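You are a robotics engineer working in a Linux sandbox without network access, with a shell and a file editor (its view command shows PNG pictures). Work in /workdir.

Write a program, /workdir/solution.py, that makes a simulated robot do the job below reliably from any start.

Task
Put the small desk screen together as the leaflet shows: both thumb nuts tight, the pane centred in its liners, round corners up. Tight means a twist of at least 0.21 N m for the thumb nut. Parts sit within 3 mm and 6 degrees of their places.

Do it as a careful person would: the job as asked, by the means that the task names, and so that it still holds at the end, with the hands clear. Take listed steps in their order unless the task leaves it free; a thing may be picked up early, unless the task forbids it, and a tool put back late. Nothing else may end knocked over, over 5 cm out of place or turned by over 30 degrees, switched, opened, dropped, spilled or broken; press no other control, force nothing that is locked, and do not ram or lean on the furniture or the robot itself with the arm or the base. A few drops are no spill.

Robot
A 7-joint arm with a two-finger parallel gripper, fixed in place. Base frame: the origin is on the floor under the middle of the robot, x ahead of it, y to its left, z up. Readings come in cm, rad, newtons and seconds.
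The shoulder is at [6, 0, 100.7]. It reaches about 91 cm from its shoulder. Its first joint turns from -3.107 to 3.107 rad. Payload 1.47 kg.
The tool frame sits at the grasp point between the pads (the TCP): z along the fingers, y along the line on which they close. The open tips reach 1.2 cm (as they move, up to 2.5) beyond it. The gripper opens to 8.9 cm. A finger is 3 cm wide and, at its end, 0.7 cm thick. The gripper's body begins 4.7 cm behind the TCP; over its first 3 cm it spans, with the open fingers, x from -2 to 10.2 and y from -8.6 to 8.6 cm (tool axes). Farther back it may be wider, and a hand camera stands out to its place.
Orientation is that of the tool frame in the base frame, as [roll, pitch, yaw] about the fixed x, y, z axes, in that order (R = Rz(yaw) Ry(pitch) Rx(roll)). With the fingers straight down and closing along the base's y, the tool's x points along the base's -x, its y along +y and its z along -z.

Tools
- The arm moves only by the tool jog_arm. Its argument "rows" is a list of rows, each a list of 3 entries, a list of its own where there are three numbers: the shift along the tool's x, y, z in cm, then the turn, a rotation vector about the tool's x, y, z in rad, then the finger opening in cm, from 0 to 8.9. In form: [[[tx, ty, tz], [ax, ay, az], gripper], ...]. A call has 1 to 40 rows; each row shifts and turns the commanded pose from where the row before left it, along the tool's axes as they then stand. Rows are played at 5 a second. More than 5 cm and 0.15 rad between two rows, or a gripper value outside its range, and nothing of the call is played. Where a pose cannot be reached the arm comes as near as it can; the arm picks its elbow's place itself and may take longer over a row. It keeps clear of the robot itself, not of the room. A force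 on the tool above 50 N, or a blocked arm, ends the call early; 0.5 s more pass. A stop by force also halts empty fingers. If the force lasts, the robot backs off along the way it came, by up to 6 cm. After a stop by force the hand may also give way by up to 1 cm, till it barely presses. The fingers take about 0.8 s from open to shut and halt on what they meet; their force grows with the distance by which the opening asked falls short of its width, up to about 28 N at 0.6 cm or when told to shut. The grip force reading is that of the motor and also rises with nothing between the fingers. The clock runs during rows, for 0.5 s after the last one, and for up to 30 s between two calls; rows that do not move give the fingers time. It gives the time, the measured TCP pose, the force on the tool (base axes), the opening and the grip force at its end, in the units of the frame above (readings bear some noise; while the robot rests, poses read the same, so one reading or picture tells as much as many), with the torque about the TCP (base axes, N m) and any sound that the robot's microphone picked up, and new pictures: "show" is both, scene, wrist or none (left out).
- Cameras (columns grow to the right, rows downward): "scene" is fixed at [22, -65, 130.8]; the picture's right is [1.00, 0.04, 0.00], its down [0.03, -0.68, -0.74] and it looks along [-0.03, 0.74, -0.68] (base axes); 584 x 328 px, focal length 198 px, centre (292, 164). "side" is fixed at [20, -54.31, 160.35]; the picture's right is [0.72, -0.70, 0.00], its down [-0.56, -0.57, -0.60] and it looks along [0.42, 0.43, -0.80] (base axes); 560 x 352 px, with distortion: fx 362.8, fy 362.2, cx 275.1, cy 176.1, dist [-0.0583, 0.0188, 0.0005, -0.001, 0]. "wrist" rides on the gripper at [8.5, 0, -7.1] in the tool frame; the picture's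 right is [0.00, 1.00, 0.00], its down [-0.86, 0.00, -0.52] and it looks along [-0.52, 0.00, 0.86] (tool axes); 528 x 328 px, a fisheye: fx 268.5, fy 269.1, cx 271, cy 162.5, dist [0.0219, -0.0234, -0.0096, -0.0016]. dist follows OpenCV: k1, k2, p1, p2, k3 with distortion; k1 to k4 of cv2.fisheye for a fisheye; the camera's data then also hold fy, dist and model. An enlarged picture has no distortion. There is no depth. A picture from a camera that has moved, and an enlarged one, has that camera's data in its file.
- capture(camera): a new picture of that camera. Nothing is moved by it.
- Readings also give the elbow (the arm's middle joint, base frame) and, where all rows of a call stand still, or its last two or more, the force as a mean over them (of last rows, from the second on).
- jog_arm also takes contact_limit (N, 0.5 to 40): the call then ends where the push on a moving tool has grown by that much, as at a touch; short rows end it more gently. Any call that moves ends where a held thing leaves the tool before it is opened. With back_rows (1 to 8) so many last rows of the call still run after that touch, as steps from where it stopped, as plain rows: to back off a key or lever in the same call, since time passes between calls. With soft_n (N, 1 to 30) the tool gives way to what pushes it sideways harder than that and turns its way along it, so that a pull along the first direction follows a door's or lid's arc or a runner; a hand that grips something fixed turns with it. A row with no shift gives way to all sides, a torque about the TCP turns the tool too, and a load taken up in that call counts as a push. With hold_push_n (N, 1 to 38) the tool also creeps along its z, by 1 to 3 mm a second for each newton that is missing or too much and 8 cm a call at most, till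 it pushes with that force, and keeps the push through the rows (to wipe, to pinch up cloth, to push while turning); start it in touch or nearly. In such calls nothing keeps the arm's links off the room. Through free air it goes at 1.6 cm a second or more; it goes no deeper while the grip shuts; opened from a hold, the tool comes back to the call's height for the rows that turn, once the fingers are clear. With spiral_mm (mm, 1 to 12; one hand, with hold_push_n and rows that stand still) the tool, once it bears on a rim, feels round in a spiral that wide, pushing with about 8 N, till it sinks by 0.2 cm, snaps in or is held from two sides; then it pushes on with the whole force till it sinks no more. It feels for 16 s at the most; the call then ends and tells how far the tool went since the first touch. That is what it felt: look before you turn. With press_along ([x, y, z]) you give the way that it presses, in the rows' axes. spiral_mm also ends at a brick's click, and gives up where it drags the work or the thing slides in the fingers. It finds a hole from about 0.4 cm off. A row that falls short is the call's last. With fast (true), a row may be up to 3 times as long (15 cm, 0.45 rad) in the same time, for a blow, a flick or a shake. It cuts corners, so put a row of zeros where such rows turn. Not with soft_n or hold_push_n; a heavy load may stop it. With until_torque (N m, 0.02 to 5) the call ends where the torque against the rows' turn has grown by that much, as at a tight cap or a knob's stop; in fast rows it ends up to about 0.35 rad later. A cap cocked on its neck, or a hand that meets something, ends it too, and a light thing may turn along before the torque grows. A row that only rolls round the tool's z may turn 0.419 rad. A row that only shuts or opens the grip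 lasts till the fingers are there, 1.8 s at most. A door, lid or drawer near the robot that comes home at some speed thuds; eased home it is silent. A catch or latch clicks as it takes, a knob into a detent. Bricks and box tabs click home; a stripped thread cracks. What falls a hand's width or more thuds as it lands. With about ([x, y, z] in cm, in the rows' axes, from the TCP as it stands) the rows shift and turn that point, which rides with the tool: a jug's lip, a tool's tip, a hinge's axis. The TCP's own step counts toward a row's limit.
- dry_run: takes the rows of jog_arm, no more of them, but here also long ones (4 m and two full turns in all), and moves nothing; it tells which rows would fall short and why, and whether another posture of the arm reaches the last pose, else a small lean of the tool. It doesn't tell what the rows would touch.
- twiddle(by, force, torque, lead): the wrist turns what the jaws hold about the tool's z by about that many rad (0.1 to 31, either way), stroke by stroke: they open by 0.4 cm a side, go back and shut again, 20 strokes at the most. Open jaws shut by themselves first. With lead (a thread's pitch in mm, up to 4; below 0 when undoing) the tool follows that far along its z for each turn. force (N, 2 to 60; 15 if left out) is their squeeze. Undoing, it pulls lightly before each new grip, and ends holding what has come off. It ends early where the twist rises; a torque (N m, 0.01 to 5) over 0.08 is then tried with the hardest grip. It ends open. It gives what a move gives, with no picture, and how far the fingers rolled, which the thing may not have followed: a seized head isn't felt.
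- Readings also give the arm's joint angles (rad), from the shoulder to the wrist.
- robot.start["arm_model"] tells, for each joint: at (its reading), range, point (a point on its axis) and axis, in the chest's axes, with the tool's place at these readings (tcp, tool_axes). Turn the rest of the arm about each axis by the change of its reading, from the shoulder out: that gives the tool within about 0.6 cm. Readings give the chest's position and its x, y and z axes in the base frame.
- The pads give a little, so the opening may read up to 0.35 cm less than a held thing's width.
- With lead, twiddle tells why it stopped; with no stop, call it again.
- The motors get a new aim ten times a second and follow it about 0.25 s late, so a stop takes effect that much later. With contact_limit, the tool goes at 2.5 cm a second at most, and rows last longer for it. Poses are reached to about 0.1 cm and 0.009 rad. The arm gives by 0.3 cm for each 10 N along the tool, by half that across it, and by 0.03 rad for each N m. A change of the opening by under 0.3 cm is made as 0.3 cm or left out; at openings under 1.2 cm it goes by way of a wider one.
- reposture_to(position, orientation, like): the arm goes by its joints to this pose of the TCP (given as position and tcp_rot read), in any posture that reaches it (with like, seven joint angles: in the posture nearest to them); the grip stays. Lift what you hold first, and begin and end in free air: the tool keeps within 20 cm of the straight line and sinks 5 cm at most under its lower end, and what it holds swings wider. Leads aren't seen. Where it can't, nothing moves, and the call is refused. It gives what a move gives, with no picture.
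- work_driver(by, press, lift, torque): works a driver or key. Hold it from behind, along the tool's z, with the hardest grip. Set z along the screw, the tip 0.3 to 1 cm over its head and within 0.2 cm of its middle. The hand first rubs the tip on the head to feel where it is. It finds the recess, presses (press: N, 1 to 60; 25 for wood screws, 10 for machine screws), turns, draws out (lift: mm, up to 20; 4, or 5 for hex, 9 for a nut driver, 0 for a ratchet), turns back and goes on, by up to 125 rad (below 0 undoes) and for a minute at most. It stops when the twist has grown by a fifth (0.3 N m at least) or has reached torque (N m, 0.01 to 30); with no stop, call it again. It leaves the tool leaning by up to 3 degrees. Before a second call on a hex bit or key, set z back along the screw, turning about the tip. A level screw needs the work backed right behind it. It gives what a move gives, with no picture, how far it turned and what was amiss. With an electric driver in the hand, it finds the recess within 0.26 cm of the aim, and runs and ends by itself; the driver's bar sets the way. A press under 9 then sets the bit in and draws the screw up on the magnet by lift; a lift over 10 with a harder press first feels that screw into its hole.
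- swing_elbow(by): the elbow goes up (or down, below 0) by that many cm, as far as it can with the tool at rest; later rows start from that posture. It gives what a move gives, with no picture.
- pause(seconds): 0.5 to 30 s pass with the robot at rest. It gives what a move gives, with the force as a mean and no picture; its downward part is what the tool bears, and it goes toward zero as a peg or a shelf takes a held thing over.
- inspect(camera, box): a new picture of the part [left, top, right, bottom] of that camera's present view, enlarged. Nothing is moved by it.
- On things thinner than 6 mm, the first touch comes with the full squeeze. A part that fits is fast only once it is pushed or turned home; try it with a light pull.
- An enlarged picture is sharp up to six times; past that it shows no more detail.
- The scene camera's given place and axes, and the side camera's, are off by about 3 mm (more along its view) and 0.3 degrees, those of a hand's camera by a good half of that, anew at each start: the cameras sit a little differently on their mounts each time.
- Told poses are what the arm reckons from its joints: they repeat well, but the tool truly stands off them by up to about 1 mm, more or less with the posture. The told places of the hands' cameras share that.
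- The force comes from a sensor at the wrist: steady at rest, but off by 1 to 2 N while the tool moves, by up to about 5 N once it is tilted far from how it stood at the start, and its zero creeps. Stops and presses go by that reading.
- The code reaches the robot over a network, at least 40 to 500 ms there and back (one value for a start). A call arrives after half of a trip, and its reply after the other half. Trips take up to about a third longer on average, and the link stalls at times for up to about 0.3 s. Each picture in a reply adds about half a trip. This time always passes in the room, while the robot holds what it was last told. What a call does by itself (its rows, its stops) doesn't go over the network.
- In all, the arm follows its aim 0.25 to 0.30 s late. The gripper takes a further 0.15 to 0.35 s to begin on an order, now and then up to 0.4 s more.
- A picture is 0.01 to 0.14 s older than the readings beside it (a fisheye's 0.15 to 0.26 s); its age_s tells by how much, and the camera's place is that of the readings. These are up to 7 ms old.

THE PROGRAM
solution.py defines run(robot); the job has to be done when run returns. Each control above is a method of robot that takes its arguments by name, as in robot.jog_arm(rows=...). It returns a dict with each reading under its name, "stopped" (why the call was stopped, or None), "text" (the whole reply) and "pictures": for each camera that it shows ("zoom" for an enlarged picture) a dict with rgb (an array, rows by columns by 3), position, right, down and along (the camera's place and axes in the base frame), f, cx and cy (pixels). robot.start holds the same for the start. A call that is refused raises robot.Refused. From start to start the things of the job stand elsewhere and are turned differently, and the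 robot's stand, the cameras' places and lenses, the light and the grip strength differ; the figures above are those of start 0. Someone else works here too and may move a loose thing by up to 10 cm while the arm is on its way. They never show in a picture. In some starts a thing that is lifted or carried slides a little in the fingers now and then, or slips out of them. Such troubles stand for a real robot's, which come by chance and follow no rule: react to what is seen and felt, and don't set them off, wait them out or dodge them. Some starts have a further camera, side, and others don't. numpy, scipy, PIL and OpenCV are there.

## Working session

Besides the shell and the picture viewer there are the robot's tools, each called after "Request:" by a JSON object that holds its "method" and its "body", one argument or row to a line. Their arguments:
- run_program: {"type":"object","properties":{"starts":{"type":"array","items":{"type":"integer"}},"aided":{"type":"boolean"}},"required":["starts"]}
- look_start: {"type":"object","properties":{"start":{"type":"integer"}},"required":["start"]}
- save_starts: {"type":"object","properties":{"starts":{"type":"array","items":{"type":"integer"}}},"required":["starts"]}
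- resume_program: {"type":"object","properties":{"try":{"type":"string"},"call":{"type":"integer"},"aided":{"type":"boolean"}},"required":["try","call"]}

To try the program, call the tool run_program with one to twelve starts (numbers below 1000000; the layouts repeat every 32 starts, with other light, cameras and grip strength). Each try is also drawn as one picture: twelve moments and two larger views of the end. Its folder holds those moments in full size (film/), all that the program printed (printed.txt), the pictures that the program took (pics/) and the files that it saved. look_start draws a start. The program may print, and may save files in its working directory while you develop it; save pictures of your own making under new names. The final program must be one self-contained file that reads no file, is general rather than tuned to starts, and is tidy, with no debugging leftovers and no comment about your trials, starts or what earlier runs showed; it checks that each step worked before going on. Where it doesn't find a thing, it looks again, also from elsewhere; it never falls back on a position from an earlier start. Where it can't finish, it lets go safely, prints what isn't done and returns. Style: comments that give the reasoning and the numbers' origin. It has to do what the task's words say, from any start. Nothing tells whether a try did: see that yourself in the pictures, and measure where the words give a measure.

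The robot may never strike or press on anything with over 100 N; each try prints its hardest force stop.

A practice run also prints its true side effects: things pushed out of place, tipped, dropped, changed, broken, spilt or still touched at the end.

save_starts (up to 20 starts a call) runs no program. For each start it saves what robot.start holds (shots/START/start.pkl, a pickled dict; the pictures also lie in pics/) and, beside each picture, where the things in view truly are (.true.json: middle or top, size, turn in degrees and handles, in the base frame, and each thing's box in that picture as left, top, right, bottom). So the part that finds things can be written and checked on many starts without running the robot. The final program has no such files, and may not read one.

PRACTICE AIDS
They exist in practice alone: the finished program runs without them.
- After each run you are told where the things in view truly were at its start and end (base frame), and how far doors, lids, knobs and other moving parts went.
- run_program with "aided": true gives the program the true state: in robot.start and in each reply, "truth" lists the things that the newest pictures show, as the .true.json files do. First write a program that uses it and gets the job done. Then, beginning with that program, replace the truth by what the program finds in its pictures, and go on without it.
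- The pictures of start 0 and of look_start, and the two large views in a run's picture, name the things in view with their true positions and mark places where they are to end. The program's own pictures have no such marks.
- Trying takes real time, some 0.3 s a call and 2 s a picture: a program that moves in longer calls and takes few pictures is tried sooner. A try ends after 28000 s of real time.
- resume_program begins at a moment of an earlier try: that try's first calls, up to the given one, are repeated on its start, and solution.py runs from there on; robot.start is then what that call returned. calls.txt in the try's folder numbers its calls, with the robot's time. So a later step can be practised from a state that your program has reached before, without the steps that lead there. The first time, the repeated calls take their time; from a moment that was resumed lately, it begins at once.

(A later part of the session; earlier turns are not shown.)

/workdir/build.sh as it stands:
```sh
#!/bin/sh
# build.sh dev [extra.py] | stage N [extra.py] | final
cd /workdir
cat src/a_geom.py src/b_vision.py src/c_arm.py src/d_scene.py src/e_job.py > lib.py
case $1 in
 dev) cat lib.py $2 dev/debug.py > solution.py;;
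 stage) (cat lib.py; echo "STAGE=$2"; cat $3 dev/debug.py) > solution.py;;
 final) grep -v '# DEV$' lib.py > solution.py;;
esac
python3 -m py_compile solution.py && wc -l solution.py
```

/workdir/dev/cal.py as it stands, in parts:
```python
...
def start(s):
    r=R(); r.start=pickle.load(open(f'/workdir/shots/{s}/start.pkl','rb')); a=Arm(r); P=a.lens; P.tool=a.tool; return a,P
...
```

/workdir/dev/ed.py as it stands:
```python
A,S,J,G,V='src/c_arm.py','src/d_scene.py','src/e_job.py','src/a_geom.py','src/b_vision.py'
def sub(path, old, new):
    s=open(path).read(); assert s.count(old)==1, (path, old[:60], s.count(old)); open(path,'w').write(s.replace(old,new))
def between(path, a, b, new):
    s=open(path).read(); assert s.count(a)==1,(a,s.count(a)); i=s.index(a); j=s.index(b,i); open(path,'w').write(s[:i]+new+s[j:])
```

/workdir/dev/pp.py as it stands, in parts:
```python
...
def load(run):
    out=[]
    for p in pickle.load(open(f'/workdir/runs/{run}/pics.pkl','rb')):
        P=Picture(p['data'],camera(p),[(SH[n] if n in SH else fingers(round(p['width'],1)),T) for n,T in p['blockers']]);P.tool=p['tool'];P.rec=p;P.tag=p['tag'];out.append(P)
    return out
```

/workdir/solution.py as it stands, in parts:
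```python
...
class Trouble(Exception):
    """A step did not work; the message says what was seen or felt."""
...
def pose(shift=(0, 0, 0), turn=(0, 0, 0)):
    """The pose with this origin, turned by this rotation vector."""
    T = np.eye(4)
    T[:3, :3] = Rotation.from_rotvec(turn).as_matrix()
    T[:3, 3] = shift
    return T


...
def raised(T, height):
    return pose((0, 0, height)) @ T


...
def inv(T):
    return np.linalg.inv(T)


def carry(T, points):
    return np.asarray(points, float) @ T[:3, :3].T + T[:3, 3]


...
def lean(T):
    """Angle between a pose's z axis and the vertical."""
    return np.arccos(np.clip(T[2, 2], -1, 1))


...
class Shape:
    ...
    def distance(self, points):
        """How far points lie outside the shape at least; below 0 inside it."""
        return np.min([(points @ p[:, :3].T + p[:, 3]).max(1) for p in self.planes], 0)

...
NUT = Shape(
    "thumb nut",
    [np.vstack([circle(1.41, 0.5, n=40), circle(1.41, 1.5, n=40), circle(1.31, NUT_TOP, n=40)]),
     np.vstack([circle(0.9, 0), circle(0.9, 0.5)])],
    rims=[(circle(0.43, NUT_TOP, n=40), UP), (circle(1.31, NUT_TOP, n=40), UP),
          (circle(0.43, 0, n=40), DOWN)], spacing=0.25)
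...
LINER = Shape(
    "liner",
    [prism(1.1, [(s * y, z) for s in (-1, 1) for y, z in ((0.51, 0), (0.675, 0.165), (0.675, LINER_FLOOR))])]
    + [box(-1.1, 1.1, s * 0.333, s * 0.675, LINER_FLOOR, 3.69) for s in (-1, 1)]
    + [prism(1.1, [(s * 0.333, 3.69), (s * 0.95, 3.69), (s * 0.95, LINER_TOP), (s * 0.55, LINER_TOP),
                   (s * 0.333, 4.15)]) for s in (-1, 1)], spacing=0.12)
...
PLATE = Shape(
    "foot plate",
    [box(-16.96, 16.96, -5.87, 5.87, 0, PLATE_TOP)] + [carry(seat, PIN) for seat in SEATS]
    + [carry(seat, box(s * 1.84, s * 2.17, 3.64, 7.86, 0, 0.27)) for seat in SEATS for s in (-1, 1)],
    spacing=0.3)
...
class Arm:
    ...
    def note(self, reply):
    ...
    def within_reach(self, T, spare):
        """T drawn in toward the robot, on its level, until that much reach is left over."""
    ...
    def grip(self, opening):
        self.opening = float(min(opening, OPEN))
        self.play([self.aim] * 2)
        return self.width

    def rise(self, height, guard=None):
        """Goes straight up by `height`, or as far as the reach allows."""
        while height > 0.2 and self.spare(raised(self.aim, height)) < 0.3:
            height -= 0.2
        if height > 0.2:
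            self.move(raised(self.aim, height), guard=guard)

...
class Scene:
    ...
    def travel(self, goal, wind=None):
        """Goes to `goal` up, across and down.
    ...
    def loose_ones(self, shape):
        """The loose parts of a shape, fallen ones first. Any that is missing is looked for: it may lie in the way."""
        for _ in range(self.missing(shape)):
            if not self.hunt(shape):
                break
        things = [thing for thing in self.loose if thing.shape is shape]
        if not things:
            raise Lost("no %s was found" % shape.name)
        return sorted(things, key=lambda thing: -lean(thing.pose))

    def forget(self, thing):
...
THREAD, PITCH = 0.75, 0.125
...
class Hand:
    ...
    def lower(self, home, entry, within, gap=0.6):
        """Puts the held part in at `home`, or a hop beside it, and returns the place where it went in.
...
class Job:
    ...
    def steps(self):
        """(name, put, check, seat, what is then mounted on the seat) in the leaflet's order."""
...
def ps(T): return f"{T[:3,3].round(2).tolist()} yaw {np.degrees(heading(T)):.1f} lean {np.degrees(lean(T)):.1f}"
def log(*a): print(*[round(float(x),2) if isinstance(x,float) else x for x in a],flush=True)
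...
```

```bash
cd /workdir && cp final_040.py solution.py; for s in 164 161 170 175 183 188; do echo "== $s"; grep  'Trouble:\|Stopped\|DROPPED\|TRUTH\|turn up\|examine\|put together\|hunt' runs/042_start$s/log.txt | grep -v "tilt': 0, 'foot_top_z': \[75.4, 81.8" | awk '/examine/{if(n++%2)next} /hunt/{h++;next} {print} END{print "hunt fits",h}' | cut -c1-190; done
```

```text
== 164
Trouble: the clamp is not where it was seen.
DROPPED clamp near [55.12, -16.14, 82.47] yaw -132.2 lean 0.3
   TRUTH {'name': 'screen clamp', 'centre': [61.1, -15.0, 77.5], 'size': [3.4, 9.4, 6.4], 'yaw': 62.0, 'tilt': 96, 'foot_top_z': [75.3, 79.7]}
Trouble: forced drop.
FIT 23 examine clamp [56.44, -14.98, 77.73] yaw -137.0 lean 95.9 share 0.95
   turn up [56.44, -14.98, 77.73] yaw -137.0 lean 95.9 tool [63.21, -16.31, 79.32] yaw -123.6 lean 159.2 -> [49.65, 5.75, 78.69] yaw 90.0 lean 104.8
FIT 25 examine clamp [55.39, 4.0, 74.91] yaw 90.2 lean 0.7 share 0.80
DROPPED clamp near [64.69, 1.58, 80.13] yaw -109.9 lean 0.5
   TRUTH {'name': 'screen clamp', 'centre': [58.5, -18.6, 79.0], 'size': [3.4, 9.4, 6.4], 'yaw': -117.0, 'tilt': 0, 'foot_top_z': [75.8, 82.2]}
   TRUTH {'name': 'screen clamp', 'centre': [70.0, 6.4, 77.4], 'size': [3.4, 9.4, 6.4], 'yaw': 58.0, 'tilt': 91, 'foot_top_z': [75.7, 79.2]}
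Trouble: forced drop.
FIT 40 examine clamp [65.45, 5.36, 77.56] yaw -120.9 lean 91.2 share 0.92
   turn up [65.45, 5.36, 77.56] yaw -120.9 lean 91.2 tool [72.74, 6.08, 79.0] yaw -130.4 lean 168.0 -> [49.01, 3.37, 79.2] yaw 135.0 lean 100.7
FIT 42 examine clamp [54.27, 6.16, 74.99] yaw 134.1 lean 0.5 share 0.79
The screen is put together.
hunt fits 
== 161
DROPPED clamp near [71.01, -27.81, 80.17] yaw 72.1 lean 0.2
   TRUTH {'name': 'screen clamp', 'centre': [67.2, -26.8, 80.4], 'size': [3.4, 9.4, 6.4], 'yaw': 72.0, 'tilt': 18, 'foot_top_z': [75.8, 84.9]}
Trouble: forced drop.
FIT 16 examine clamp [71.07, -27.85, 78.22] yaw 71.1 lean 17.8 share 0.92
   turn up [71.07, -27.85, 78.22] yaw 71.1 lean 17.8 tool [65.05, -26.09, 80.26] yaw -38.2 lean 174.6 -> [57.95, -0.08, 78.77] yaw 90.0 lean 164.0
FIT 18 examine clamp [57.98, -5.57, 75.04] yaw 0.0 lean 0.5 share 0.96
DROPPED clamp near [77.39, -8.45, 80.12] yaw 76.1 lean 0.2
   TRUTH {'name': 'screen clamp', 'centre': [72.5, -7.1, 80.5], 'size': [3.4, 9.4, 6.4], 'yaw': 75.0, 'tilt': 22, 'foot_top_z': [75.8, 85.3]}
   TRUTH {'name': 'screen clamp', 'centre': [67.4, -26.3, 79.0], 'size': [3.4, 9.4, 6.4], 'yaw': 77.0, 'tilt': 0, 'foot_top_z': [75.8, 82.2]}
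Trouble: forced drop.
FIT 33 examine clamp [76.6, -8.21, 78.76] yaw 75.5 lean 22.0 share 0.93
   turn up [76.6, -8.21, 78.76] yaw 75.5 lean 22.0 tool [70.48, -6.62, 80.26] yaw 157.7 lean 178.0 -> [57.95, -4.21, 78.7] yaw -90.0 lean 159.9
FIT 35 examine clamp [58.01, 1.03, 75.01] yaw 179.8 lean 0.5 share 0.95
The screen is put together.
hunt fits 
== 170
DROPPED clamp near [49.05, -14.02, 81.66] yaw -143.8 lean 0.1
   TRUTH {'name': 'screen clamp', 'centre': [51.2, -17.3, 80.5], 'size': [3.4, 9.4, 6.4], 'yaw': -145.0, 'tilt': 19, 'foot_top_z': [75.8, 85.1]}
Trouble: forced drop.
FIT 16 examine clamp [49.04, -13.81, 78.35] yaw -143.5 lean 19.4 share 0.90
   turn up [49.04, -13.81, 78.35] yaw -143.5 lean 19.4 tool [52.5, -19.22, 80.3] yaw 21.3 lean 169.5 -> [51.39, 6.45, 78.77] yaw -90.0 lean 168.9
FIT 18 examine clamp [51.47, 0.81, 75.02] yaw -0.2 lean 0.6 share 0.92
Trouble: the clamp is not where it was seen.
DROPPED clamp near [60.92, 2.25, 81.56] yaw -118.6 lean 0.1
   TRUTH {'name': 'screen clamp', 'centre': [65.0, -0.4, 80.6], 'size': [3.4, 9.4, 6.4], 'yaw': -124.0, 'tilt': 21, 'foot_top_z': [75.8, 85.4]}
   TRUTH {'name': 'screen clamp', 'centre': [53.5, -16.5, 79.0], 'size': [3.4, 9.4, 6.4], 'yaw': -128.0, 'tilt': 0, 'foot_top_z': [75.8, 82.2]}
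Trouble: forced drop.
FIT 39 examine clamp [61.55, 2.08, 78.72] yaw -123.6 lean 20.8 share 0.89
   turn up [61.55, 2.08, 78.72] yaw -123.6 lean 20.8 tool [66.64, -1.6, 80.41] yaw 148.5 lean 174.8 -> [51.67, 2.2, 78.67] yaw -90.0 lean 159.9
FIT 41 examine clamp [51.59, 7.38, 75.02] yaw -179.6 lean 0.7 share 0.90
The screen is put together.
hunt fits 
== 175
DROPPED clamp near [66.34, -17.91, 82.84] yaw 76.3 lean 0.1
   TRUTH {'name': 'screen clamp', 'centre': [61.8, -16.5, 80.5], 'size': [3.4, 9.4, 6.4], 'yaw': 72.0, 'tilt': 20, 'foot_top_z': [75.8, 85.2]}
Trouble: forced drop.
FIT 17 examine clamp [65.71, -17.99, 78.41] yaw 73.2 lean 20.0 share 0.82
   turn up [65.71, -17.99, 78.41] yaw 73.2 lean 20.0 tool [59.77, -15.79, 80.28] yaw 17.4 lean 171.9 -> [56.99, 9.59, 78.67] yaw 90.0 lean 164.0
FIT 19 examine clamp [56.93, 4.3, 74.97] yaw -0.3 lean 0.6 share 0.85
DROPPED clamp near [74.49, 0.96, 81.44] yaw 69.6 lean 0.2
   TRUTH {'name': 'screen clamp', 'centre': [69.1, 2.7, 80.4], 'size': [3.4, 9.4, 6.4], 'yaw': 69.0, 'tilt': 19, 'foot_top_z': [75.8, 84.9]}
   TRUTH {'name': 'screen clamp', 'centre': [62.0, -15.9, 79.0], 'size': [3.4, 9.4, 6.4], 'yaw': 69.0, 'tilt': 0, 'foot_top_z': [75.8, 82.2]}
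Trouble: forced drop.
FIT 34 examine clamp [72.93, 1.36, 78.39] yaw 68.7 lean 19.0 share 0.80
   turn up [72.93, 1.36, 78.39] yaw 68.7 lean 19.0 tool [67.02, 3.66, 80.22] yaw 168.9 lean 177.1 -> [51.65, 8.71, 78.61] yaw 135.0 lean 164.0
FIT 36 examine clamp [55.53, 4.91, 74.97] yaw 44.9 lean 0.5 share 0.80
The screen is put together.
hunt fits 
== 183
DROPPED clamp near [62.26, -14.35, 82.15] yaw -110.9 lean 0.2
   TRUTH {'name': 'screen clamp', 'centre': [62.7, -21.9, 77.1], 'size': [3.4, 9.4, 6.4], 'yaw': 72.0, 'tilt': 104, 'foot_top_z': [74.7, 79.6]}
Trouble: forced drop.
FIT 15 examine clamp [60.52, -18.03, 77.98] yaw -109.2 lean 102.8 share 0.97
   turn up [60.52, -18.03, 77.98] yaw -109.2 lean 102.8 tool [64.62, -24.07, 77.77] yaw -107.5 lean 113.3 -> [52.6, -0.11, 79.38] yaw 90.0 lean 143.9
Trouble: a move was stopped: stopped in row 22: the force on the tool changed by as much as was asked; the commanded pose now lies on the row's line, as far along as the tool got.
FIT 22 examine clamp [60.52, -18.01, 77.86] yaw -108.7 lean 102.7 share 0.94
   turn up [60.52, -18.01, 77.86] yaw -108.7 lean 102.7 tool [64.54, -24.28, 78.45] yaw 72.6 lean 156.6 -> [52.61, -0.87, 79.36] yaw -90.0 lean 100.7
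FIT 24 examine clamp [58.48, 0.67, 74.97] yaw 89.9 lean 0.5 share 0.88
DROPPED clamp near [66.28, 6.56, 83.66] yaw -102.6 lean 0.1
   TRUTH {'name': 'screen clamp', 'centre': [71.3, 5.5, 80.5], 'size': [3.4, 9.4, 6.4], 'yaw': -109.0, 'tilt': 21, 'foot_top_z': [75.8, 85.1]}
   TRUTH {'name': 'screen clamp', 'centre': [67.8, -14.6, 79.0], 'size': [3.4, 9.4, 6.4], 'yaw': -101.0, 'tilt': 0, 'foot_top_z': [75.8, 82.2]}
Trouble: forced drop.
FIT 39 examine clamp [67.34, 6.76, 78.64] yaw -108.7 lean 20.6 share 0.93
   turn up [67.34, 6.76, 78.64] yaw -108.7 lean 20.6 tool [73.39, 4.72, 80.29] yaw -16.4 lean 175.5 -> [59.12, 2.62, 78.74] yaw -90.0 lean 164.0
FIT 41 examine clamp [59.12, 7.9, 75.04] yaw -179.5 lean 0.6 share 0.92
The screen is put together.
hunt fits 
== 188
DROPPED clamp near [76.71, -22.36, 79.53] yaw 82.0 lean 0.1
   TRUTH {'name': 'screen clamp', 'centre': [72.4, -22.2, 80.5], 'size': [3.4, 9.4, 6.4], 'yaw': 84.0, 'tilt': 20, 'foot_top_z': [75.8, 85.3]}
Trouble: forced drop.
FIT 16 examine clamp [76.54, -22.39, 78.48] yaw 82.8 lean 20.7 share 0.90
   turn up [76.54, -22.39, 78.48] yaw 82.8 lean 20.7 tool [70.19, -21.89, 80.22] yaw -67.1 lean 172.7 -> [58.7, 0.65, 78.71] yaw 90.0 lean 164.0
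FIT 18 examine clamp [58.63, -4.64, 74.96] yaw 0.2 lean 0.9 share 0.96
Trouble: the clamp is not where it was seen.
FIT 26 examine clamp [63.64, -3.68, 83.34] yaw 92.3 lean 103.0 share 0.28
FIT 29 examine clamp [51.84, -4.3, 74.82] yaw 18.9 lean 0.8 share 0.91
DROPPED clamp near [76.01, -1.63, 83.33] yaw 89.9 lean 0.8
   TRUTH {'name': 'screen clamp', 'centre': [71.2, -6.4, 77.5], 'size': [3.4, 9.4, 6.4], 'yaw': -89.0, 'tilt': 96, 'foot_top_z': [75.3, 79.7]}
   TRUTH {'name': 'screen clamp', 'centre': [71.8, -21.7, 79.0], 'size': [3.4, 9.4, 6.4], 'yaw': 92.0, 'tilt': 0, 'foot_top_z': [75.8, 82.2]}
Trouble: forced drop.
FIT 44 examine clamp [75.31, -4.62, 77.77] yaw 66.2 lean 95.9 share 0.93
   turn up [75.31, -4.62, 77.77] yaw 66.2 lean 95.9 tool [68.56, -6.06, 79.35] yaw 79.2 lean 159.3 -> [52.25, 0.39, 78.65] yaw 90.0 lean 104.8
FIT 46 examine clamp [58.03, -1.57, 74.93] yaw 89.3 lean 0.3 share 0.88
The screen is put together.
hunt fits 2
```

```bash
cd /workdir && ./build.sh final && cp solution.py final_042.py && cat > dev/drop4.py <<'EOF'
TMAX=1150
def dev_extra(job,steps):
    p=np.array(job.robot.start['position']); rng=np.random.default_rng(int(abs(p@(100,1000,37))))
    arm,scene,hand=job.arm,job.scene,job.hand; done={0,1}; two=hand.two_views
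    def two2(hover,*a,**k):
        if len(scene.mounted) in done: return two(hover,*a,**k)
        done.add(len(scene.mounted)); shape=scene.load.shape
        down=rng.uniform(0,1.3) if shape is LINER else rng.uniform(0,3.5)
        w=1.6 if shape is LINER else 1.0
        scene.travel(arm.within_reach(raised(hover@pose((rng.uniform(-.4,.4),rng.uniform(-w,w),0)),-down),0.4))
        arm.grip(arm.width+1.5)
        log('DROPPED',shape.name,'near',ps(arm.tool@inv(hand.hold)))
        arm.note(job.robot.pause(seconds=1.0)); arm.rise(7)
        r=job.robot.capture(camera='wrist')
        for t in r.get('truth',[]):
            if shape.name in str(t.get('name','')): log('   TRUTH',t)
        arm.grip(0)
        raise Trouble('forced drop')
    hand.two_views=two2
    def nocheck(_): arm.rise(5); return True
    out=[]
    for name,put,check,seat,m in steps[:6]:
        if 'nut' in name: check=nocheck; m=[(NUT,raised(m[0][1],THREAD))]
        out.append((name,put,check,seat,m))
    return out
EOF
./build.sh dev dev/drop4.py
```

```text
1881 solution.py
1991 solution.py
```

Request:
{"method": "run_program", "body": {
  "starts": [162,171,177,185],
  "aided": true
}}

```text
start 162: the program ran to its end; ended at 1150 s after 338 calls; force stops 0; side effects: none; picture: runs/043_start162/film.png
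truly, at the start (base frame, cm): screen foot plate middle [58.7, -11.1, 76.5], turned -81.0 degrees; screen clamp middle [66.0, 31.6, 78.6], turned -83.0 degrees; clamp liner middle [56.0, 33.6, 77.6], turned -77.0 degrees; screen clamp middle [66.2, 22.5, 78.6], turned -94.0 degrees; clamp liner middle [56.1, 28.6, 77.6], turned -109.0 degrees; frosted pane middle [61.2, -40.2, 84.7], turned -1.0 degrees; thumb nut middle [56.2, 23.1, 76.2], turned -89.0 degrees; thumb nut middle [56.3, 17.9, 76.2], turned -89.0 degrees; parts tray middle [62.7, 25.7, 75.5], turned -89.0 degrees
truly, at the end (base frame, cm): screen foot plate middle [58.7, -11.1, 76.5], turned -81.0 degrees; screen clamp middle [57.1, -1.3, 79.0], turned -81.0 degrees; clamp liner middle [56.0, 33.6, 77.6], turned -77.0 degrees; screen clamp middle [60.3, -21.1, 79.0], turned -81.0 degrees; clamp liner middle [56.1, 28.6, 77.6], turned -109.0 degrees; frosted pane middle [61.2, -40.6, 84.7], turned -1.0 degrees; thumb nut middle [56.2, 23.1, 76.2], turned -89.0 degrees; thumb nut middle [64.0, -32.8, 76.4], turned -41.0 degrees; spray head middle [96.6, -38.6, 88.4], turned -71.0 degrees; spray nozzle middle [98.3, -43.7, 99.5], turned to 0.0 degrees (shut 0.0, open 90.0); spray trigger middle [97.6, -41.5, 96.0], turned to -0.0 degrees (shut 0.0, open 19.0); pane stand middle [61.2, -40.3, 77.2], turned -91.0 degrees; spray bottle middle [96.4, -38.1, 85.0], turned -71.0 degrees
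truly, parts that move: spray trigger turns from 0 (shut) to 19 (open) degrees: -0 at the start, -0 to -0 on the way, -0 at the end; spray nozzle turns from 0 (shut) to 90 (open) degrees: 0 at the start, 0 to 0 on the way, 0 at the end

start 171: the program ran to its end; ended at 976 s after 401 calls; force stops 0; side effects: none; picture: runs/043_start171/film.png
truly, at the start (base frame, cm): screen foot plate middle [62.2, -12.5, 76.5], turned -74.0 degrees; screen clamp middle [64.5, 25.7, 78.6], turned -84.0 degrees; clamp liner middle [54.5, 28.0, 77.6], turned -78.0 degrees; screen clamp middle [64.5, 16.7, 78.6], turned -95.0 degrees; clamp liner middle [54.5, 23.0, 77.6], turned -110.0 degrees; frosted pane middle [56.4, -41.9, 84.7], turned 17.0 degrees; thumb nut middle [54.5, 17.5, 76.2], turned -90.0 degrees; thumb nut middle [54.5, 12.3, 76.2], turned -90.0 degrees; parts tray middle [61.0, 20.0, 75.5], turned -90.0 degrees
truly, at the end (base frame, cm): screen foot plate middle [62.2, -12.5, 76.5], turned -74.0 degrees; screen clamp middle [59.5, -2.8, 79.0], turned -74.0 degrees; clamp liner middle [61.8, -2.1, 80.8], turned 106.0 degrees; screen clamp middle [64.9, -22.1, 79.0], turned -74.0 degrees; clamp liner middle [67.3, -21.4, 80.8], turned 105.0 degrees; frosted pane middle [56.4, -41.9, 84.7], turned 17.0 degrees; thumb nut middle [56.2, -3.8, 78.1], turned 137.0 degrees; thumb nut middle [61.7, -23.0, 78.1], turned 114.0 degrees; leaflet middle [86.3, -4.8, 88.3], turned -86.0 degrees; parts tray middle [61.0, 20.0, 75.5], turned -90.0 degrees; pane stand middle [56.4, -41.9, 77.2], turned -73.0 degrees
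truly, parts that move: spray trigger turns from 0 (shut) to 19 (open) degrees: -0 at the start, -0 to -0 on the way, -0 at the end; spray nozzle turns from 0 (shut) to 90 (open) degrees: 0 at the start, 0 to 0 on the way, 0 at the end

start 177: the program ran to its end; ended at 1160 s after 687 calls; force stops 0; side effects: none; picture: runs/043_start177/film.png
truly, at the start (base frame, cm): screen foot plate middle [66.2, -2.8, 76.5], turned -88.0 degrees; screen clamp middle [69.3, 39.7, 78.6], turned -79.0 degrees; clamp liner middle [59.1, 41.1, 77.6], turned -73.0 degrees; screen clamp middle [70.1, 30.8, 78.6], turned -90.0 degrees; clamp liner middle [59.6, 36.1, 77.6], turned -105.0 degrees; frosted pane middle [64.4, -33.3, 84.7], turned 16.0 degrees; thumb nut middle [60.0, 30.7, 76.2], turned -85.0 degrees; thumb nut middle [60.5, 25.5, 76.2], turned -85.0 degrees; pane stand middle [64.4, -33.3, 77.2], turned -74.0 degrees
truly, at the end (base frame, cm): screen foot plate middle [66.2, -2.8, 76.5], turned -88.0 degrees; screen clamp middle [65.7, 7.2, 79.0], turned -88.0 degrees; clamp liner middle [69.1, -12.7, 80.8], turned 92.0 degrees; screen clamp middle [66.6, -12.8, 79.0], turned -88.0 degrees; clamp liner middle [53.5, -0.5, 77.2], turned -105.0 degrees; frosted pane middle [64.5, -33.7, 84.7], turned 16.0 degrees; thumb nut middle [62.4, 7.1, 78.1], turned -29.0 degrees; thumb nut middle [63.2, -12.9, 78.1], turned -135.0 degrees; pane stand middle [64.4, -33.4, 77.2], turned -74.0 degrees; parts tray middle [66.3, 33.7, 75.5], turned -85.0 degrees; leaflet middle [92.6, 1.7, 88.3], turned -83.0 degrees
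truly, parts that move: spray trigger turns from 0 (shut) to 19 (open) degrees: -0 at the start, -0 to -0 on the way, -0 at the end; spray nozzle turns from 0 (shut) to 90 (open) degrees: 0 at the start, 0 to 0 on the way, 0 at the end

start 185: the program ran to its end; ended at 565 s after 238 calls; force stops 0; side effects: none; picture: runs/043_start185/film.png
truly, at the start (base frame, cm): screen foot plate middle [63.9, -2.9, 76.5], turned 115.0 degrees; screen clamp middle [68.5, 37.5, 78.6], turned -77.0 degrees; clamp liner middle [58.3, 38.6, 77.6], turned -71.0 degrees; screen clamp middle [69.6, 28.6, 78.6], turned -88.0 degrees; clamp liner middle [58.9, 33.6, 77.6], turned -103.0 degrees; frosted pane middle [63.8, -29.0, 84.7], turned 0.0 degrees; thumb nut middle [59.6, 28.1, 76.2], turned -83.0 degrees; thumb nut middle [60.2, 23.0, 76.2], turned -83.0 degrees
truly, at the end (base frame, cm): screen foot plate middle [63.9, -2.9, 76.5], turned 115.0 degrees; screen clamp middle [59.6, 6.1, 79.0], turned 115.0 degrees; clamp liner middle [58.3, 38.6, 77.6], turned -71.0 degrees; screen clamp middle [68.3, -11.9, 79.0], turned 114.0 degrees; clamp liner middle [58.9, 33.6, 77.6], turned -103.0 degrees; frosted pane middle [63.9, -29.0, 84.7], turned 0.0 degrees; thumb nut middle [59.6, 28.1, 76.2], turned -83.0 degrees; thumb nut middle [75.0, -15.2, 76.6], turned -28.0 degrees; pane stand middle [63.9, -29.0, 77.2], turned -90.0 degrees; leaflet middle [90.4, 3.0, 88.3], turned -90.0 degrees; spray head middle [101.6, -33.6, 88.4], turned -71.0 degrees; spray bottle middle [101.4, -33.1, 85.0], turned -71.0 degrees; spray trigger middle [102.6, -36.5, 96.0], turned to -0.0 degrees (shut 0.0, open 19.0)
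truly, parts that move: spray trigger turns from 0 (shut) to 19 (open) degrees: -0 at the start, -0 to -0 on the way, -0 at the end
```

```bash
cd /workdir && cp final_040.py solution.py; for s in 162 177 185 171; do echo "== $s"; grep  'Trouble:\|Stopped\|DROPPED\|TRUTH\|turn up\|examine\|put together\|Error' runs/043_start$s/log.txt | grep -v "tilt': 0, 'foot_top_z': \[75.4, 7[79]" | awk '/examine/{if(n++%2)next; if($NF<0.66)next} {print}' | cut -c1-175 | head -42; done
```

```text
== 162
DROPPED thumb nut near [57.28, -21.59, 82.08] yaw -80.4 lean 0.0
   TRUTH {'name': 'thumb nut', 'centre': [64.0, -32.8, 76.4], 'size': [2.8, 2.8, 1.6], 'yaw': -41.0, 'tilt': 65, 'foot_top_z': [74.2, 78.5]}
Trouble: forced drop.
FIT 57 examine thumb nut [53.38, -39.93, 77.37] yaw 178.6 lean 104.4 share 0.74
   turn up [53.38, -39.93, 77.37] yaw 178.6 lean 104.4 tool [53.4, -37.67, 78.92] yaw -89.1 lean 146.8 -> [46.23, 12.98, 76.71] yaw 135.0 lean 108.8
Trouble: a move was stopped: stopped in row 15: the force on the tool changed by as much as was asked; the commanded pose now lies on the row's line, as far along as the tool 
FIT 66 examine thumb nut [63.74, -33.45, 76.15] yaw -169.1 lean 65.8 share 0.79
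   turn up [63.74, -33.45, 76.15] yaw -169.1 lean 65.8 tool [64.03, -32.53, 78.07] yaw -161.4 lean 178.4 -> [46.97, -9.91, 76.62] yaw -120.0 lean 112.8
Trouble: the fingers met something on the way to the thumb nut.
FIT 77 examine thumb nut [53.05, -39.83, 77.29] yaw 179.5 lean 101.4 share 0.82
   turn up [53.05, -39.83, 77.29] yaw 179.5 lean 101.4 tool [53.07, -37.31, 78.58] yaw 89.6 lean 110.7 -> [47.65, -10.49, 77.15] yaw 90.0 lean 147.9
Trouble: the fingers met something on the way to the thumb nut.
FIT 107 examine thumb nut [53.79, -40.61, 78.01] yaw 0.7 lean 98.9 share 0.69
   turn up [53.79, -40.61, 78.01] yaw 0.7 lean 98.9 tool [53.71, -42.57, 79.48] yaw 77.0 lean 164.2 -> [47.66, -7.79, 78.19] yaw -90.0 lean 173.3
Trouble: a move was stopped: stopped in row 14: the force on the tool changed by as much as was asked; the commanded pose now lies on the row's line, as far along as the tool 
FIT 113 examine thumb nut [54.19, -40.55, 77.42] yaw 0.4 lean 98.2 share 0.70
   turn up [54.19, -40.55, 77.42] yaw 0.4 lean 98.2 tool [54.13, -42.12, 79.07] yaw 80.9 lean 165.1 -> [47.66, -9.24, 78.21] yaw 90.0 lean 173.3
Trouble: a move was stopped: stopped in row 14: the force on the tool changed by as much as was asked; the commanded pose now lies on the row's line, as far along as the tool 
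FIT 119 examine thumb nut [54.18, -40.51, 77.09] yaw -1.3 lean 98.2 share 0.69
   turn up [54.18, -40.51, 77.09] yaw -1.3 lean 98.2 tool [54.19, -41.5, 79.02] yaw 92.2 lean 157.1 -> [47.64, -8.61, 78.41] yaw 90.0 lean 165.2
Trouble: a move was stopped: stopped in row 13: the force on the tool changed by as much as was asked; the commanded pose now lies on the row's line, as far along as the tool 
FIT 125 examine thumb nut [53.55, -40.49, 77.2] yaw -1.3 lean 97.9 share 0.69
   turn up [53.55, -40.49, 77.2] yaw -1.3 lean 97.9 tool [53.57, -42.06, 78.87] yaw 96.8 lean 165.3 -> [47.66, -9.23, 78.31] yaw 90.0 lean 173.3
Trouble: a move was stopped: stopped in row 14: the force on the tool changed by as much as was asked; the commanded pose now lies on the row's line, as far along as the tool 
    fits += [fit for fit in self.examine(shape, place) if fit.share > SURE]
    if o.get('t',0)>globals().get('TMAX',1500): raise RuntimeError('dev time limit')
RuntimeError: dev time limit
== 177
Trouble: the clamp is not where it was seen.
DROPPED thumb nut near [63.22, -12.6, 79.49] yaw -87.6 lean 0.2
   TRUTH {'name': 'thumb nut', 'centre': [62.8, -8.9, 76.6], 'size': [2.8, 2.8, 1.6], 'yaw': -80.0, 'tilt': 180, 'foot_top_z': [75.8, 77.4]}
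Trouble: forced drop.
FIT 33 examine thumb nut [62.78, -8.92, 77.38] yaw -46.3 lean 179.8 share 0.95
   turn up [62.78, -8.92, 77.38] yaw -46.3 lean 179.8 tool [62.45, -10.31, 78.65] yaw -103.4 lean 120.1 -> [52.86, 17.61, 77.71] yaw -38.2 lean 146.5
FIT 35 examine thumb nut [53.73, 17.92, 75.0] yaw 0.1 lean 0.7 share 0.91
DROPPED thumb nut near [62.51, 6.41, 79.52] yaw -87.8 lean 0.2
   TRUTH {'name': 'thumb nut', 'centre': [66.6, -1.4, 76.6], 'size': [2.8, 2.8, 1.6], 'yaw': 150.0, 'tilt': 0, 'foot_top_z': [75.8, 77.4]}
   TRUTH {'name': 'thumb nut', 'centre': [63.2, -12.9, 78.1], 'size': [2.8, 2.8, 1.6], 'yaw': -135.0, 'tilt': 0, 'foot_top_z': [77.3, 78.9]}
Trouble: forced drop.
FIT 53 examine thumb nut [66.55, -1.43, 75.81] yaw 0.4 lean 0.5 share 0.96
DROPPED liner near [68.96, -12.5, 82.51] yaw -88.1 lean 0.0
   TRUTH {'name': 'clamp liner', 'centre': [68.9, -12.7, 80.8], 'size': [2.2, 1.9, 4.5], 'yaw': 93.0, 'tilt': 0, 'foot_top_z': [78.6, 83.1]}
Trouble: forced drop.
FIT 65 examine liner [68.93, -12.65, 78.61] yaw 92.5 lean 0.2 share 0.84
Trouble: the liner does not go in.
FIT 122 examine liner [53.22, -0.41, 74.89] yaw 75.3 lean 0.2 share 0.97
Trouble: the liner does not go in.
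FIT 179 examine liner [53.45, -0.51, 74.91] yaw 75.2 lean 0.3 share 0.96
    if o.get('t',0)>globals().get('TMAX',1500): raise RuntimeError('dev time limit')
RuntimeError: dev time limit
== 185
DROPPED thumb nut near [71.37, -11.2, 79.79] yaw 115.4 lean 0.2
   TRUTH {'name': 'thumb nut', 'centre': [75.0, -15.2, 76.6], 'size': [2.8, 2.8, 1.6], 'yaw': -28.0, 'tilt': 180, 'foot_top_z': [75.8, 77.4]}
Trouble: forced drop.
FIT 29 examine thumb nut [74.89, -15.32, 77.04] yaw 176.2 lean 179.6 share 0.93
   turn up [74.89, -15.32, 77.04] yaw 176.2 lean 179.6 tool [74.29, -16.76, 78.21] yaw -112.8 lean 116.2 -> [50.66, -3.66, 77.7] yaw 103.8 lean 150.0
Trouble: a move was stopped: stopped in row 18: the force on the tool changed by as much as was asked; the commanded pose now lies on the row's line, as far along as the tool 
FIT 35 examine thumb nut [74.91, -15.24, 77.07] yaw 177.1 lean 179.5 share 0.96
   turn up [74.91, -15.24, 77.07] yaw 177.1 lean 179.5 tool [74.1, -16.56, 78.25] yaw -120.8 lean 116.6 -> [50.89, -3.66, 77.51] yaw 142.8 lean 140.9
Trouble: a move was stopped: stopped in row 18: the force on the tool changed by as much as was asked; the commanded pose now lies on the row's line, as far along as the tool 
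FIT 41 examine thumb nut [74.91, -15.26, 76.89] yaw 99.8 lean 179.8 share 0.95
   turn up [74.91, -15.26, 76.89] yaw 99.8 lean 179.8 tool [74.23, -16.66, 78.06] yaw -116.0 lean 116.3 -> [50.94, -3.63, 77.68] yaw 142.8 lean 140.9
Trouble: a move was stopped: stopped in row 17: the force on the tool changed by as much as was asked; the commanded pose now lies on the row's line, as far along as the tool 
FIT 47 examine thumb nut [74.96, -15.16, 76.93] yaw 17.0 lean 179.8 share 0.94
   turn up [74.96, -15.16, 76.93] yaw 17.0 lean 179.8 tool [74.16, -16.49, 78.1] yaw -120.9 lean 116.2 -> [50.9, -3.65, 77.72] yaw 142.8 lean 140.9
Trouble: a move was stopped: stopped in row 22: the force on the tool changed by as much as was asked; the commanded pose now lies on the row's line, as far along as the tool 
FIT 53 examine thumb nut [74.93, -15.14, 77.03] yaw 146.1 lean 179.6 share 0.95
   turn up [74.93, -15.14, 77.03] yaw 146.1 lean 179.6 tool [74.01, -16.54, 78.09] yaw -123.7 lean 112.2 -> [50.85, -3.62, 77.81] yaw 152.3 lean 143.3
Trouble: a move was stopped: stopped in row 20: the force on the tool changed by as much as was asked; the commanded pose now lies on the row's line, as far along as the tool 
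FIT 59 examine thumb nut [74.91, -15.24, 77.41] yaw -173.2 lean 179.3 share 0.95
   turn up [74.91, -15.24, 77.41] yaw -173.2 lean 179.3 tool [74.13, -16.59, 78.57] yaw -120.7 lean 115.9 -> [50.89, -3.66, 77.7] yaw 142.8 lean 140.9
Trouble: a move was stopped: stopped in row 17: the force on the tool changed by as much as was asked; the commanded pose now lies on the row's line, as far along as the tool 
FIT 65 examine thumb nut [74.88, -15.22, 77.13] yaw 171.8 lean 179.2 share 0.96
   turn up [74.88, -15.22, 77.13] yaw 171.8 lean 179.2 tool [74.11, -16.57, 78.3] yaw -120.5 lean 116.0 -> [50.88, -3.73, 77.7] yaw 142.8 lean 140.9
Trouble: a move was stopped: stopped in row 18: the force on the tool changed by as much as was asked; the commanded pose now lies on the row's line, as far along as the tool 
FIT 71 examine thumb nut [74.92, -15.16, 77.03] yaw -88.0 lean 179.9 share 0.96
   turn up [74.92, -15.16, 77.03] yaw -88.0 lean 179.9 tool [73.99, -16.55, 78.09] yaw -124.0 lean 112.4 -> [51.06, -3.54, 77.82] yaw 152.3 lean 143.3
Trouble: a move was stopped: stopped in row 21: the force on the tool changed by as much as was asked; the commanded pose now lies on the row's line, as far along as the tool 
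FIT 77 examine thumb nut [74.87, -15.17, 77.09] yaw 150.1 lean 179.6 share 0.95
   turn up [74.87, -15.17, 77.09] yaw 150.1 lean 179.6 tool [74.05, -16.49, 78.27] yaw -121.5 lean 116.4 -> [50.98, -3.7, 77.67] yaw 142.8 lean 140.9
Trouble: a move was stopped: stopped in row 23: the force on the tool changed by as much as was asked; the commanded pose now lies on the row's line, as far along as the tool 
Stopped: a move was stopped: stopped in row 23: the force on the tool changed by as much as was asked; the commanded pose now lies on the row's line, as far along as the tool 
== 171
DROPPED thumb nut near [61.79, -22.72, 79.57] yaw -73.5 lean 0.4
   TRUTH {'name': 'thumb nut', 'centre': [63.4, -18.2, 76.6], 'size': [2.8, 2.8, 1.6], 'yaw': -129.0, 'tilt': 180, 'foot_top_z': [75.8, 77.4]}
Trouble: forced drop.
FIT 29 examine thumb nut [63.26, -18.09, 77.41] yaw -113.4 lean 179.7 share 0.97
   turn up [63.26, -18.09, 77.41] yaw -113.4 lean 179.7 tool [62.83, -17.32, 78.69] yaw -176.5 lean 179.5 -> [47.47, -3.96, 77.74] yaw 165.0 lean 179.5
FIT 31 examine thumb nut [48.46, -4.24, 76.71] yaw -59.5 lean 179.8 share 0.94
   turn up [48.46, -4.24, 76.71] yaw -59.5 lean 179.8 tool [48.5, -4.64, 78.44] yaw 95.9 lean 147.6 -> [48.32, -5.67, 76.68] yaw 90.0 lean 122.6
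FIT 33 examine thumb nut [48.32, -9.64, 76.73] yaw 9.5 lean 179.3 share 0.93
   turn up [48.32, -9.64, 76.73] yaw 9.5 lean 179.3 tool [48.35, -10.08, 78.44] yaw 93.1 lean 146.7 -> [48.32, -6.71, 76.68] yaw -90.0 lean 122.6
FIT 35 examine thumb nut [47.84, -5.4, 76.52] yaw 169.5 lean 90.2 share 0.92
   turn up [47.84, -5.4, 76.52] yaw 169.5 lean 90.2 tool [48.59, -3.3, 78.27] yaw 65.2 lean 121.8 -> [48.32, -5.95, 77.06] yaw 90.0 lean 147.9
FIT 37 examine thumb nut [48.4, -3.99, 75.08] yaw 0.4 lean 3.8 share 0.68
DROPPED thumb nut near [55.67, -3.27, 82.47] yaw -74.1 lean 0.5
   TRUTH {'name': 'thumb nut', 'centre': [55.2, 4.0, 76.2], 'size': [2.8, 2.8, 1.6], 'yaw': -14.0, 'tilt': 47, 'foot_top_z': [74.2, 78.2]}
   TRUTH {'name': 'thumb nut', 'centre': [61.7, -23.0, 78.1], 'size': [2.8, 2.8, 1.6], 'yaw': 114.0, 'tilt': 0, 'foot_top_z': [77.3, 78.9]}
Trouble: forced drop.
FIT 54 examine thumb nut [55.21, 3.37, 75.68] yaw 2.9 lean 47.4 share 0.84
   turn up [55.21, 3.37, 75.68] yaw 2.9 lean 47.4 tool [54.78, 5.01, 78.41] yaw -80.3 lean 155.7 -> [55.07, 13.14, 78.37] yaw -75.0 lean 156.9
FIT 56 examine thumb nut [54.88, 13.88, 75.37] yaw 0.1 lean 0.3 share 0.96
DROPPED liner near [67.26, -22.48, 83.24] yaw -74.2 lean 0.4
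   TRUTH {'name': 'clamp liner', 'centre': [76.2, -20.9, 77.2], 'size': [2.2, 1.9, 4.5], 'yaw': 161.0, 'tilt': 0, 'foot_top_z': [75.0, 79.5]}
Trouble: forced drop.
FIT 71 examine liner [76.14, -20.76, 74.95] yaw 161.1 lean 0.2 share 0.79
   turn up [76.14, -20.76, 74.95] yaw 161.1 lean 0.0 tool [75.97, -20.7, 80.44] yaw 161.1 lean 172.9 -> [55.53, 13.72, 80.76] yaw -90.0 lean 172.9
FIT 79 examine liner [55.48, 13.78, 75.45] yaw 90.5 lean 0.4 share 0.94
DROPPED liner near [61.01, -0.77, 83.34] yaw -74.1 lean 0.3
   TRUTH {'name': 'clamp liner', 'centre': [61.8, 1.3, 76.9], 'size': [2.2, 1.9, 4.5], 'yaw': -51.0, 'tilt': 90, 'foot_top_z': [75.8, 78.0]}
   TRUTH {'name': 'clamp liner', 'centre': [67.3, -21.4, 80.8], 'size': [2.2, 1.9, 4.5], 'yaw': 105.0, 'tilt': 0, 'foot_top_z': [78.6, 83.1]}
Trouble: forced drop.
FIT 85 examine liner [59.6, 0.21, 76.95] yaw 26.0 lean 90.2 share 0.92
   turn up [59.6, 0.21, 76.95] yaw 26.0 lean 90.2 tool [64.36, 2.55, 78.92] yaw -152.0 lean 169.0 -> [48.47, -2.26, 80.16] yaw 90.0 lean 100.7
FIT 87 examine liner [48.36, -4.25, 75.02] yaw 89.9 lean 0.4 share 0.93
The screen is put together.
```

```bash
cd /workdir && cat > /tmp/e20.py <<'EOF'
exec(open('/workdir/dev/ed.py').read())
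sub(S, '''        return sorted(things, key=lambda thing: -lean(thing.pose))
''', '''        # One that has landed on the plate may block the very place that is to be filled: it is used first.
        landed = [thing for thing in things
                  if PLATE.distance(carry(inv(self.plate), [thing.middle]) * (1, 1, 0))[0] < 0.1]
        return sorted(landed or things, key=lambda thing: -lean(thing.pose))
''')
EOF
python3 /tmp/e20.py && ./build.sh final && cp solution.py final_044.py && cat > dev/drop5.py <<'EOF'
TMAX=420
def dev_extra(job,steps):
    arm,scene,hand=job.arm,job.scene,job.hand; done=[]; lower=hand.lower
    def lower2(home,entry,*a,**k):
        if done or scene.load.shape is not LINER: return lower(home,entry,*a,**k)
        done.append(1); lower(home,entry,*a,**k)
        arm.grip(arm.width+1.5); log('DROPPED liner in slot'); arm.rise(7); arm.grip(0)
        raise Trouble('forced drop')
    hand.lower=lower2
    return [steps[0],steps[4]]
EOF
./build.sh dev dev/drop5.py
```

```text
1884 solution.py
1979 solution.py
```

Request:
{"method": "run_program", "body": {
  "starts": [177],
  "aided": true
}}

```text
start 177: the program ran to its end; ended at 279 s after 109 calls; force stops 0; side effects: none; picture: runs/044_start177/film.png
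truly, at the start (base frame, cm): screen foot plate middle [66.2, -2.8, 76.5], turned -88.0 degrees; screen clamp middle [69.3, 39.7, 78.6], turned -79.0 degrees; clamp liner middle [59.1, 41.1, 77.6], turned -73.0 degrees; screen clamp middle [70.1, 30.8, 78.6], turned -90.0 degrees; clamp liner middle [59.6, 36.1, 77.6], turned -105.0 degrees; frosted pane middle [64.4, -33.3, 84.7], turned 16.0 degrees; thumb nut middle [60.0, 30.7, 76.2], turned -85.0 degrees; thumb nut middle [60.5, 25.5, 76.2], turned -85.0 degrees; pane stand middle [64.4, -33.3, 77.2], turned -74.0 degrees
truly, at the end (base frame, cm): screen foot plate middle [66.2, -2.8, 76.5], turned -88.0 degrees; screen clamp middle [69.3, 39.7, 78.6], turned -79.0 degrees; clamp liner middle [53.2, -0.5, 77.2], turned 180.0 degrees; screen clamp middle [66.6, -12.8, 79.0], turned -87.0 degrees; clamp liner middle [69.1, -12.7, 80.8], turned 93.0 degrees; frosted pane middle [64.4, -33.3, 84.7], turned 16.0 degrees; thumb nut middle [60.0, 30.7, 76.2], turned -85.0 degrees; thumb nut middle [60.5, 25.5, 76.2], turned -85.0 degrees; pane stand middle [64.4, -33.3, 77.2], turned -74.0 degrees; leaflet middle [92.6, 1.7, 88.3], turned -83.0 degrees; spray bottle middle [101.4, -28.1, 85.0], turned -71.0 degrees; spray head middle [101.6, -28.6, 88.4], turned -71.0 degrees; spray trigger middle [102.6, -31.5, 96.0], turned to -0.0 degrees (shut 0.0, open 19.0)
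truly, parts that move: spray trigger turns from 0 (shut) to 19 (open) degrees: -0 at the start, -0 to -0 on the way, -0 at the end
```

```bash
cd /workdir && cp final_040.py solution.py; sed -n '/DROPPED/,$p' runs/044_start177/log.txt | grep 'Trouble:\|Stopped\|DROPPED\|turn up\|examine\|put together\|Error\|weight\|HOP\|PLACED' | cut -c1-190 | head -30
```

```text
DROPPED liner in slot
Trouble: forced drop.
FIT 26 examine liner [69.11, -12.7, 78.51] yaw 92.1 lean 0.3 share 0.81
FIT 27 examine liner [69.11, -12.7, 78.51] yaw 92.1 lean 0.3 share 0.81
   turn up [69.11, -12.7, 78.51] yaw 92.1 lean 0.0 tool [69.08, -11.8, 84.71] yaw 0.0 lean 180.0 -> [52.29, -0.51, 81.14] yaw 0.0 lean 180.0
   weight liner 0.5
FIT 28 examine liner [53.19, -0.44, 74.92] yaw -0.2 lean 0.2 share 0.92
FIT 29 examine liner [53.19, -0.44, 74.92] yaw -0.2 lean 0.2 share 0.92
   weight liner -0.2
  HOP [0. 0.] left -0.07
   PLACED off [-0.04, -0.02, 0.03] yaw 0.4 lean 0.3
The screen is put together.
```

```bash
cd /workdir; for r in 036 037 040 042 043 044; do echo "== $r"; for d in runs/${r}_*; do echo "$(basename $d) sol=$(date -u -r $d/solution.py +%H:%M) first=$(ls -tr $d/pics | head -1 | xargs -I{} date -u -r $d/pics/{} +%H:%M) end=$(date -u -r $d/film.png +%H:%M) $(tail -1 $d/calls.txt | cut -c1-50)"; done; done 2>&1 | cut -c1-120; ls -l --time-style=+%H:%M final_0*.py; diff final_040.py final_044.py
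```

```text
== 036
036_start192 sol=20:08 first=00:00 end=00:00 327 1099.9 s inspect
036_start193 sol=20:08 first=00:00 end=00:00 287 1000.3 s inspect
036_start194 sol=20:08 first=00:00 end=00:00 289 980.4 s inspect
036_start195 sol=20:08 first=00:00 end=00:00 284 949.2 s inspect
036_start196 sol=20:09 first=00:00 end=00:00 285 925.2 s inspect
036_start197 sol=20:09 first=00:00 end=00:00 308 1070.0 s inspect
036_start198 sol=20:08 first=00:00 end=00:00 341 1015.8 s inspect
036_start199 sol=20:08 first=00:00 end=00:00 306 977.9 s inspect
036_start200 sol=20:09 first=00:00 end=00:00 312 1009.6 s inspect
036_start201 sol=20:09 first=00:00 end=00:00 284 948.3 s inspect
036_start202 sol=20:08 first=00:00 end=00:00 290 959.5 s inspect
036_start203 sol=20:08 first=00:00 end=00:00 326 1045.9 s inspect
== 037
037_start204 sol=20:49 first=00:00 end=00:00 317 1008.4 s inspect
037_start205 sol=20:49 first=00:00 end=00:00 315 1031.8 s inspect
037_start206 sol=20:49 first=00:00 end=00:00 285 1043.7 s inspect
037_start207 sol=20:50 first=00:00 end=00:00 283 962.1 s inspect
037_start208 sol=20:50 first=00:00 end=00:00 294 989.9 s inspect
037_start209 sol=20:50 first=00:00 end=00:00 281 947.8 s inspect
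037_start210 sol=20:49 first=00:00 end=00:00 390 1076.6 s inspect
037_start211 sol=20:49 first=00:00 end=00:00 335 1006.7 s inspect
037_start212 sol=20:50 first=00:00 end=00:00 294 1180.8 s inspect
037_start213 sol=20:49 first=00:00 end=00:00 294 1016.3 s inspect
037_start214 sol=20:49 first=00:00 end=00:00 303 998.0 s inspect
037_start215 sol=20:49 first=00:00 end=00:00 312 948.9 s inspect
== 040
040_start216 sol=22:02 first=00:00 end=00:00 308 1001.3 s inspect
040_start217 sol=22:02 first=00:00 end=00:00 288 951.0 s inspect
040_start218 sol=22:02 first=00:00 end=00:00 300 992.6 s inspect
040_start219 sol=22:01 first=00:00 end=00:00 280 935.6 s inspect
040_start220 sol=22:01 first=00:00 end=00:00 323 1196.6 s inspect
040_start221 sol=22:01 first=00:00 end=00:00 291 937.5 s inspect
040_start222 sol=22:03 first=00:00 end=00:00 286 1167.3 s inspect
040_start223 sol=22:01 first=00:00 end=00:00 288 980.3 s inspect
040_start224 sol=22:03 first=00:00 end=00:00 315 1055.0 s inspect
040_start230 sol=22:02 first=00:00 end=00:00 304 1017.4 s inspect
040_start242 sol=22:03 first=00:00 end=00:00 307 962.7 s inspect
040_start244 sol=22:03 first=00:00 end=00:00 302 1133.3 s inspect
== 042
042_start161 sol=23:36 first=00:00 end=00:00 157 408.6 s inspect
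042_start164 sol=23:36 first=00:00 end=00:00 173 535.7 s inspect
042_start170 sol=23:36 first=00:00 end=00:00 173 451.9 s inspect
042_start175 sol=23:36 first=00:00 end=00:00 162 390.2 s inspect
042_start183 sol=23:37 first=00:00 end=00:00 175 491.0 s inspect
042_start188 sol=23:36 first=00:00 end=00:00 196 488.5 s inspect
== 043
043_start162 sol=23:57 first=00:00 end=00:00 338 1150.1 s jog_arm
043_start171 sol=23:57 first=00:00 end=00:00 401 975.9 s inspect
043_start177 sol=23:57 first=00:00 end=00:00 687 1159.8 s jog_arm
043_start185 sol=23:57 first=00:00 end=00:00 238 565.3 s jog_arm
== 044
044_start177 sol=00:48 first=00:00 end=00:00 109 278.5 s inspect
-rw-r--r-- 1 agent agent 91121 17:30 final_031.py
-rw-r--r-- 1 agent agent 94230 20:07 final_036.py
-rw-r--r-- 1 agent agent 94615 22:00 final_040.py
-rw-r--r-- 1 agent agent 95247 23:56 final_042.py
-rw-r--r-- 1 agent agent 95507 00:47 final_044.py
85a86,90
> def repeats(T, others, within):
>     """How many of the poses lie `within` cm of T and are turned much as it is."""
>     return sum(norm((T - other)[:3, 3]) < within and norm(rotvec(inv(T) @ other)) < 0.3 for other in others)
> 
> 
259a265,266
> # A clamp may also lie with its flange propped on a stud: 2.2 cm of that over 5 to 9 cm of its length.
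> PROPPED = {CLAMP: [(CLAMP.lying((-angle, 0, 0)), FULL) for angle in (0.28, 0.42)], NUT: [], LINER: []}
1007c1014,1016
<         return fit.pose if fit.share > VERY_SURE else self.find_big([shape], [T[:3, 3]] * (shape is not PANE))[0]
---
>         # At the very same place a lower share will do: a fallen part may hide some of its edges.
>         needed = SURE if repeats(fit.pose, [T], 0.4) else VERY_SURE
>         return fit.pose if fit.share > needed else self.find_big([shape], [T[:3, 3]] * (shape is not PANE))[0]
1056c1065,1068
<         return sorted(things, key=lambda thing: -lean(thing.pose))
---
>         # One that has landed on the plate may block the very place that is to be filled: it is used first.
>         landed = [thing for thing in things
>                   if PLATE.distance(carry(inv(self.plate), [thing.middle]) * (1, 1, 0))[0] < 0.1]
>         return sorted(landed or things, key=lambda thing: -lean(thing.pose))
1097c1109,1110
<             for rests in (RESTS[shape][:1], RESTS[shape][1:]):
---
>             propped = PROPPED[shape] if self.near_plate(centre, 14) else []
>             for rests in (RESTS[shape][:1] + propped, RESTS[shape][1:]):
1113a1127,1129
>     def near_plate(self, point, margin=0):
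>         return norm((point - self.plate[:3, 3])[:2]) < PLATE.radius + margin
> 
1138c1154
<         if norm((centre - self.plate[:3, 3])[:2]) < PLATE.radius:
---
>         if self.near_plate(centre):
1140a1157
>             rests += [(raised(rest, 0.4), period) for rest, period in PROPPED[shape]]
1181,1185d1197
< 
< 
< def repeats(T, others, within):
<     """How many of the poses lie `within` cm of T and are turned much as it is."""
<     return sum(norm((T - other)[:3, 3]) < within and norm(rotvec(inv(T) @ other)) < 0.3 for other in others)
```

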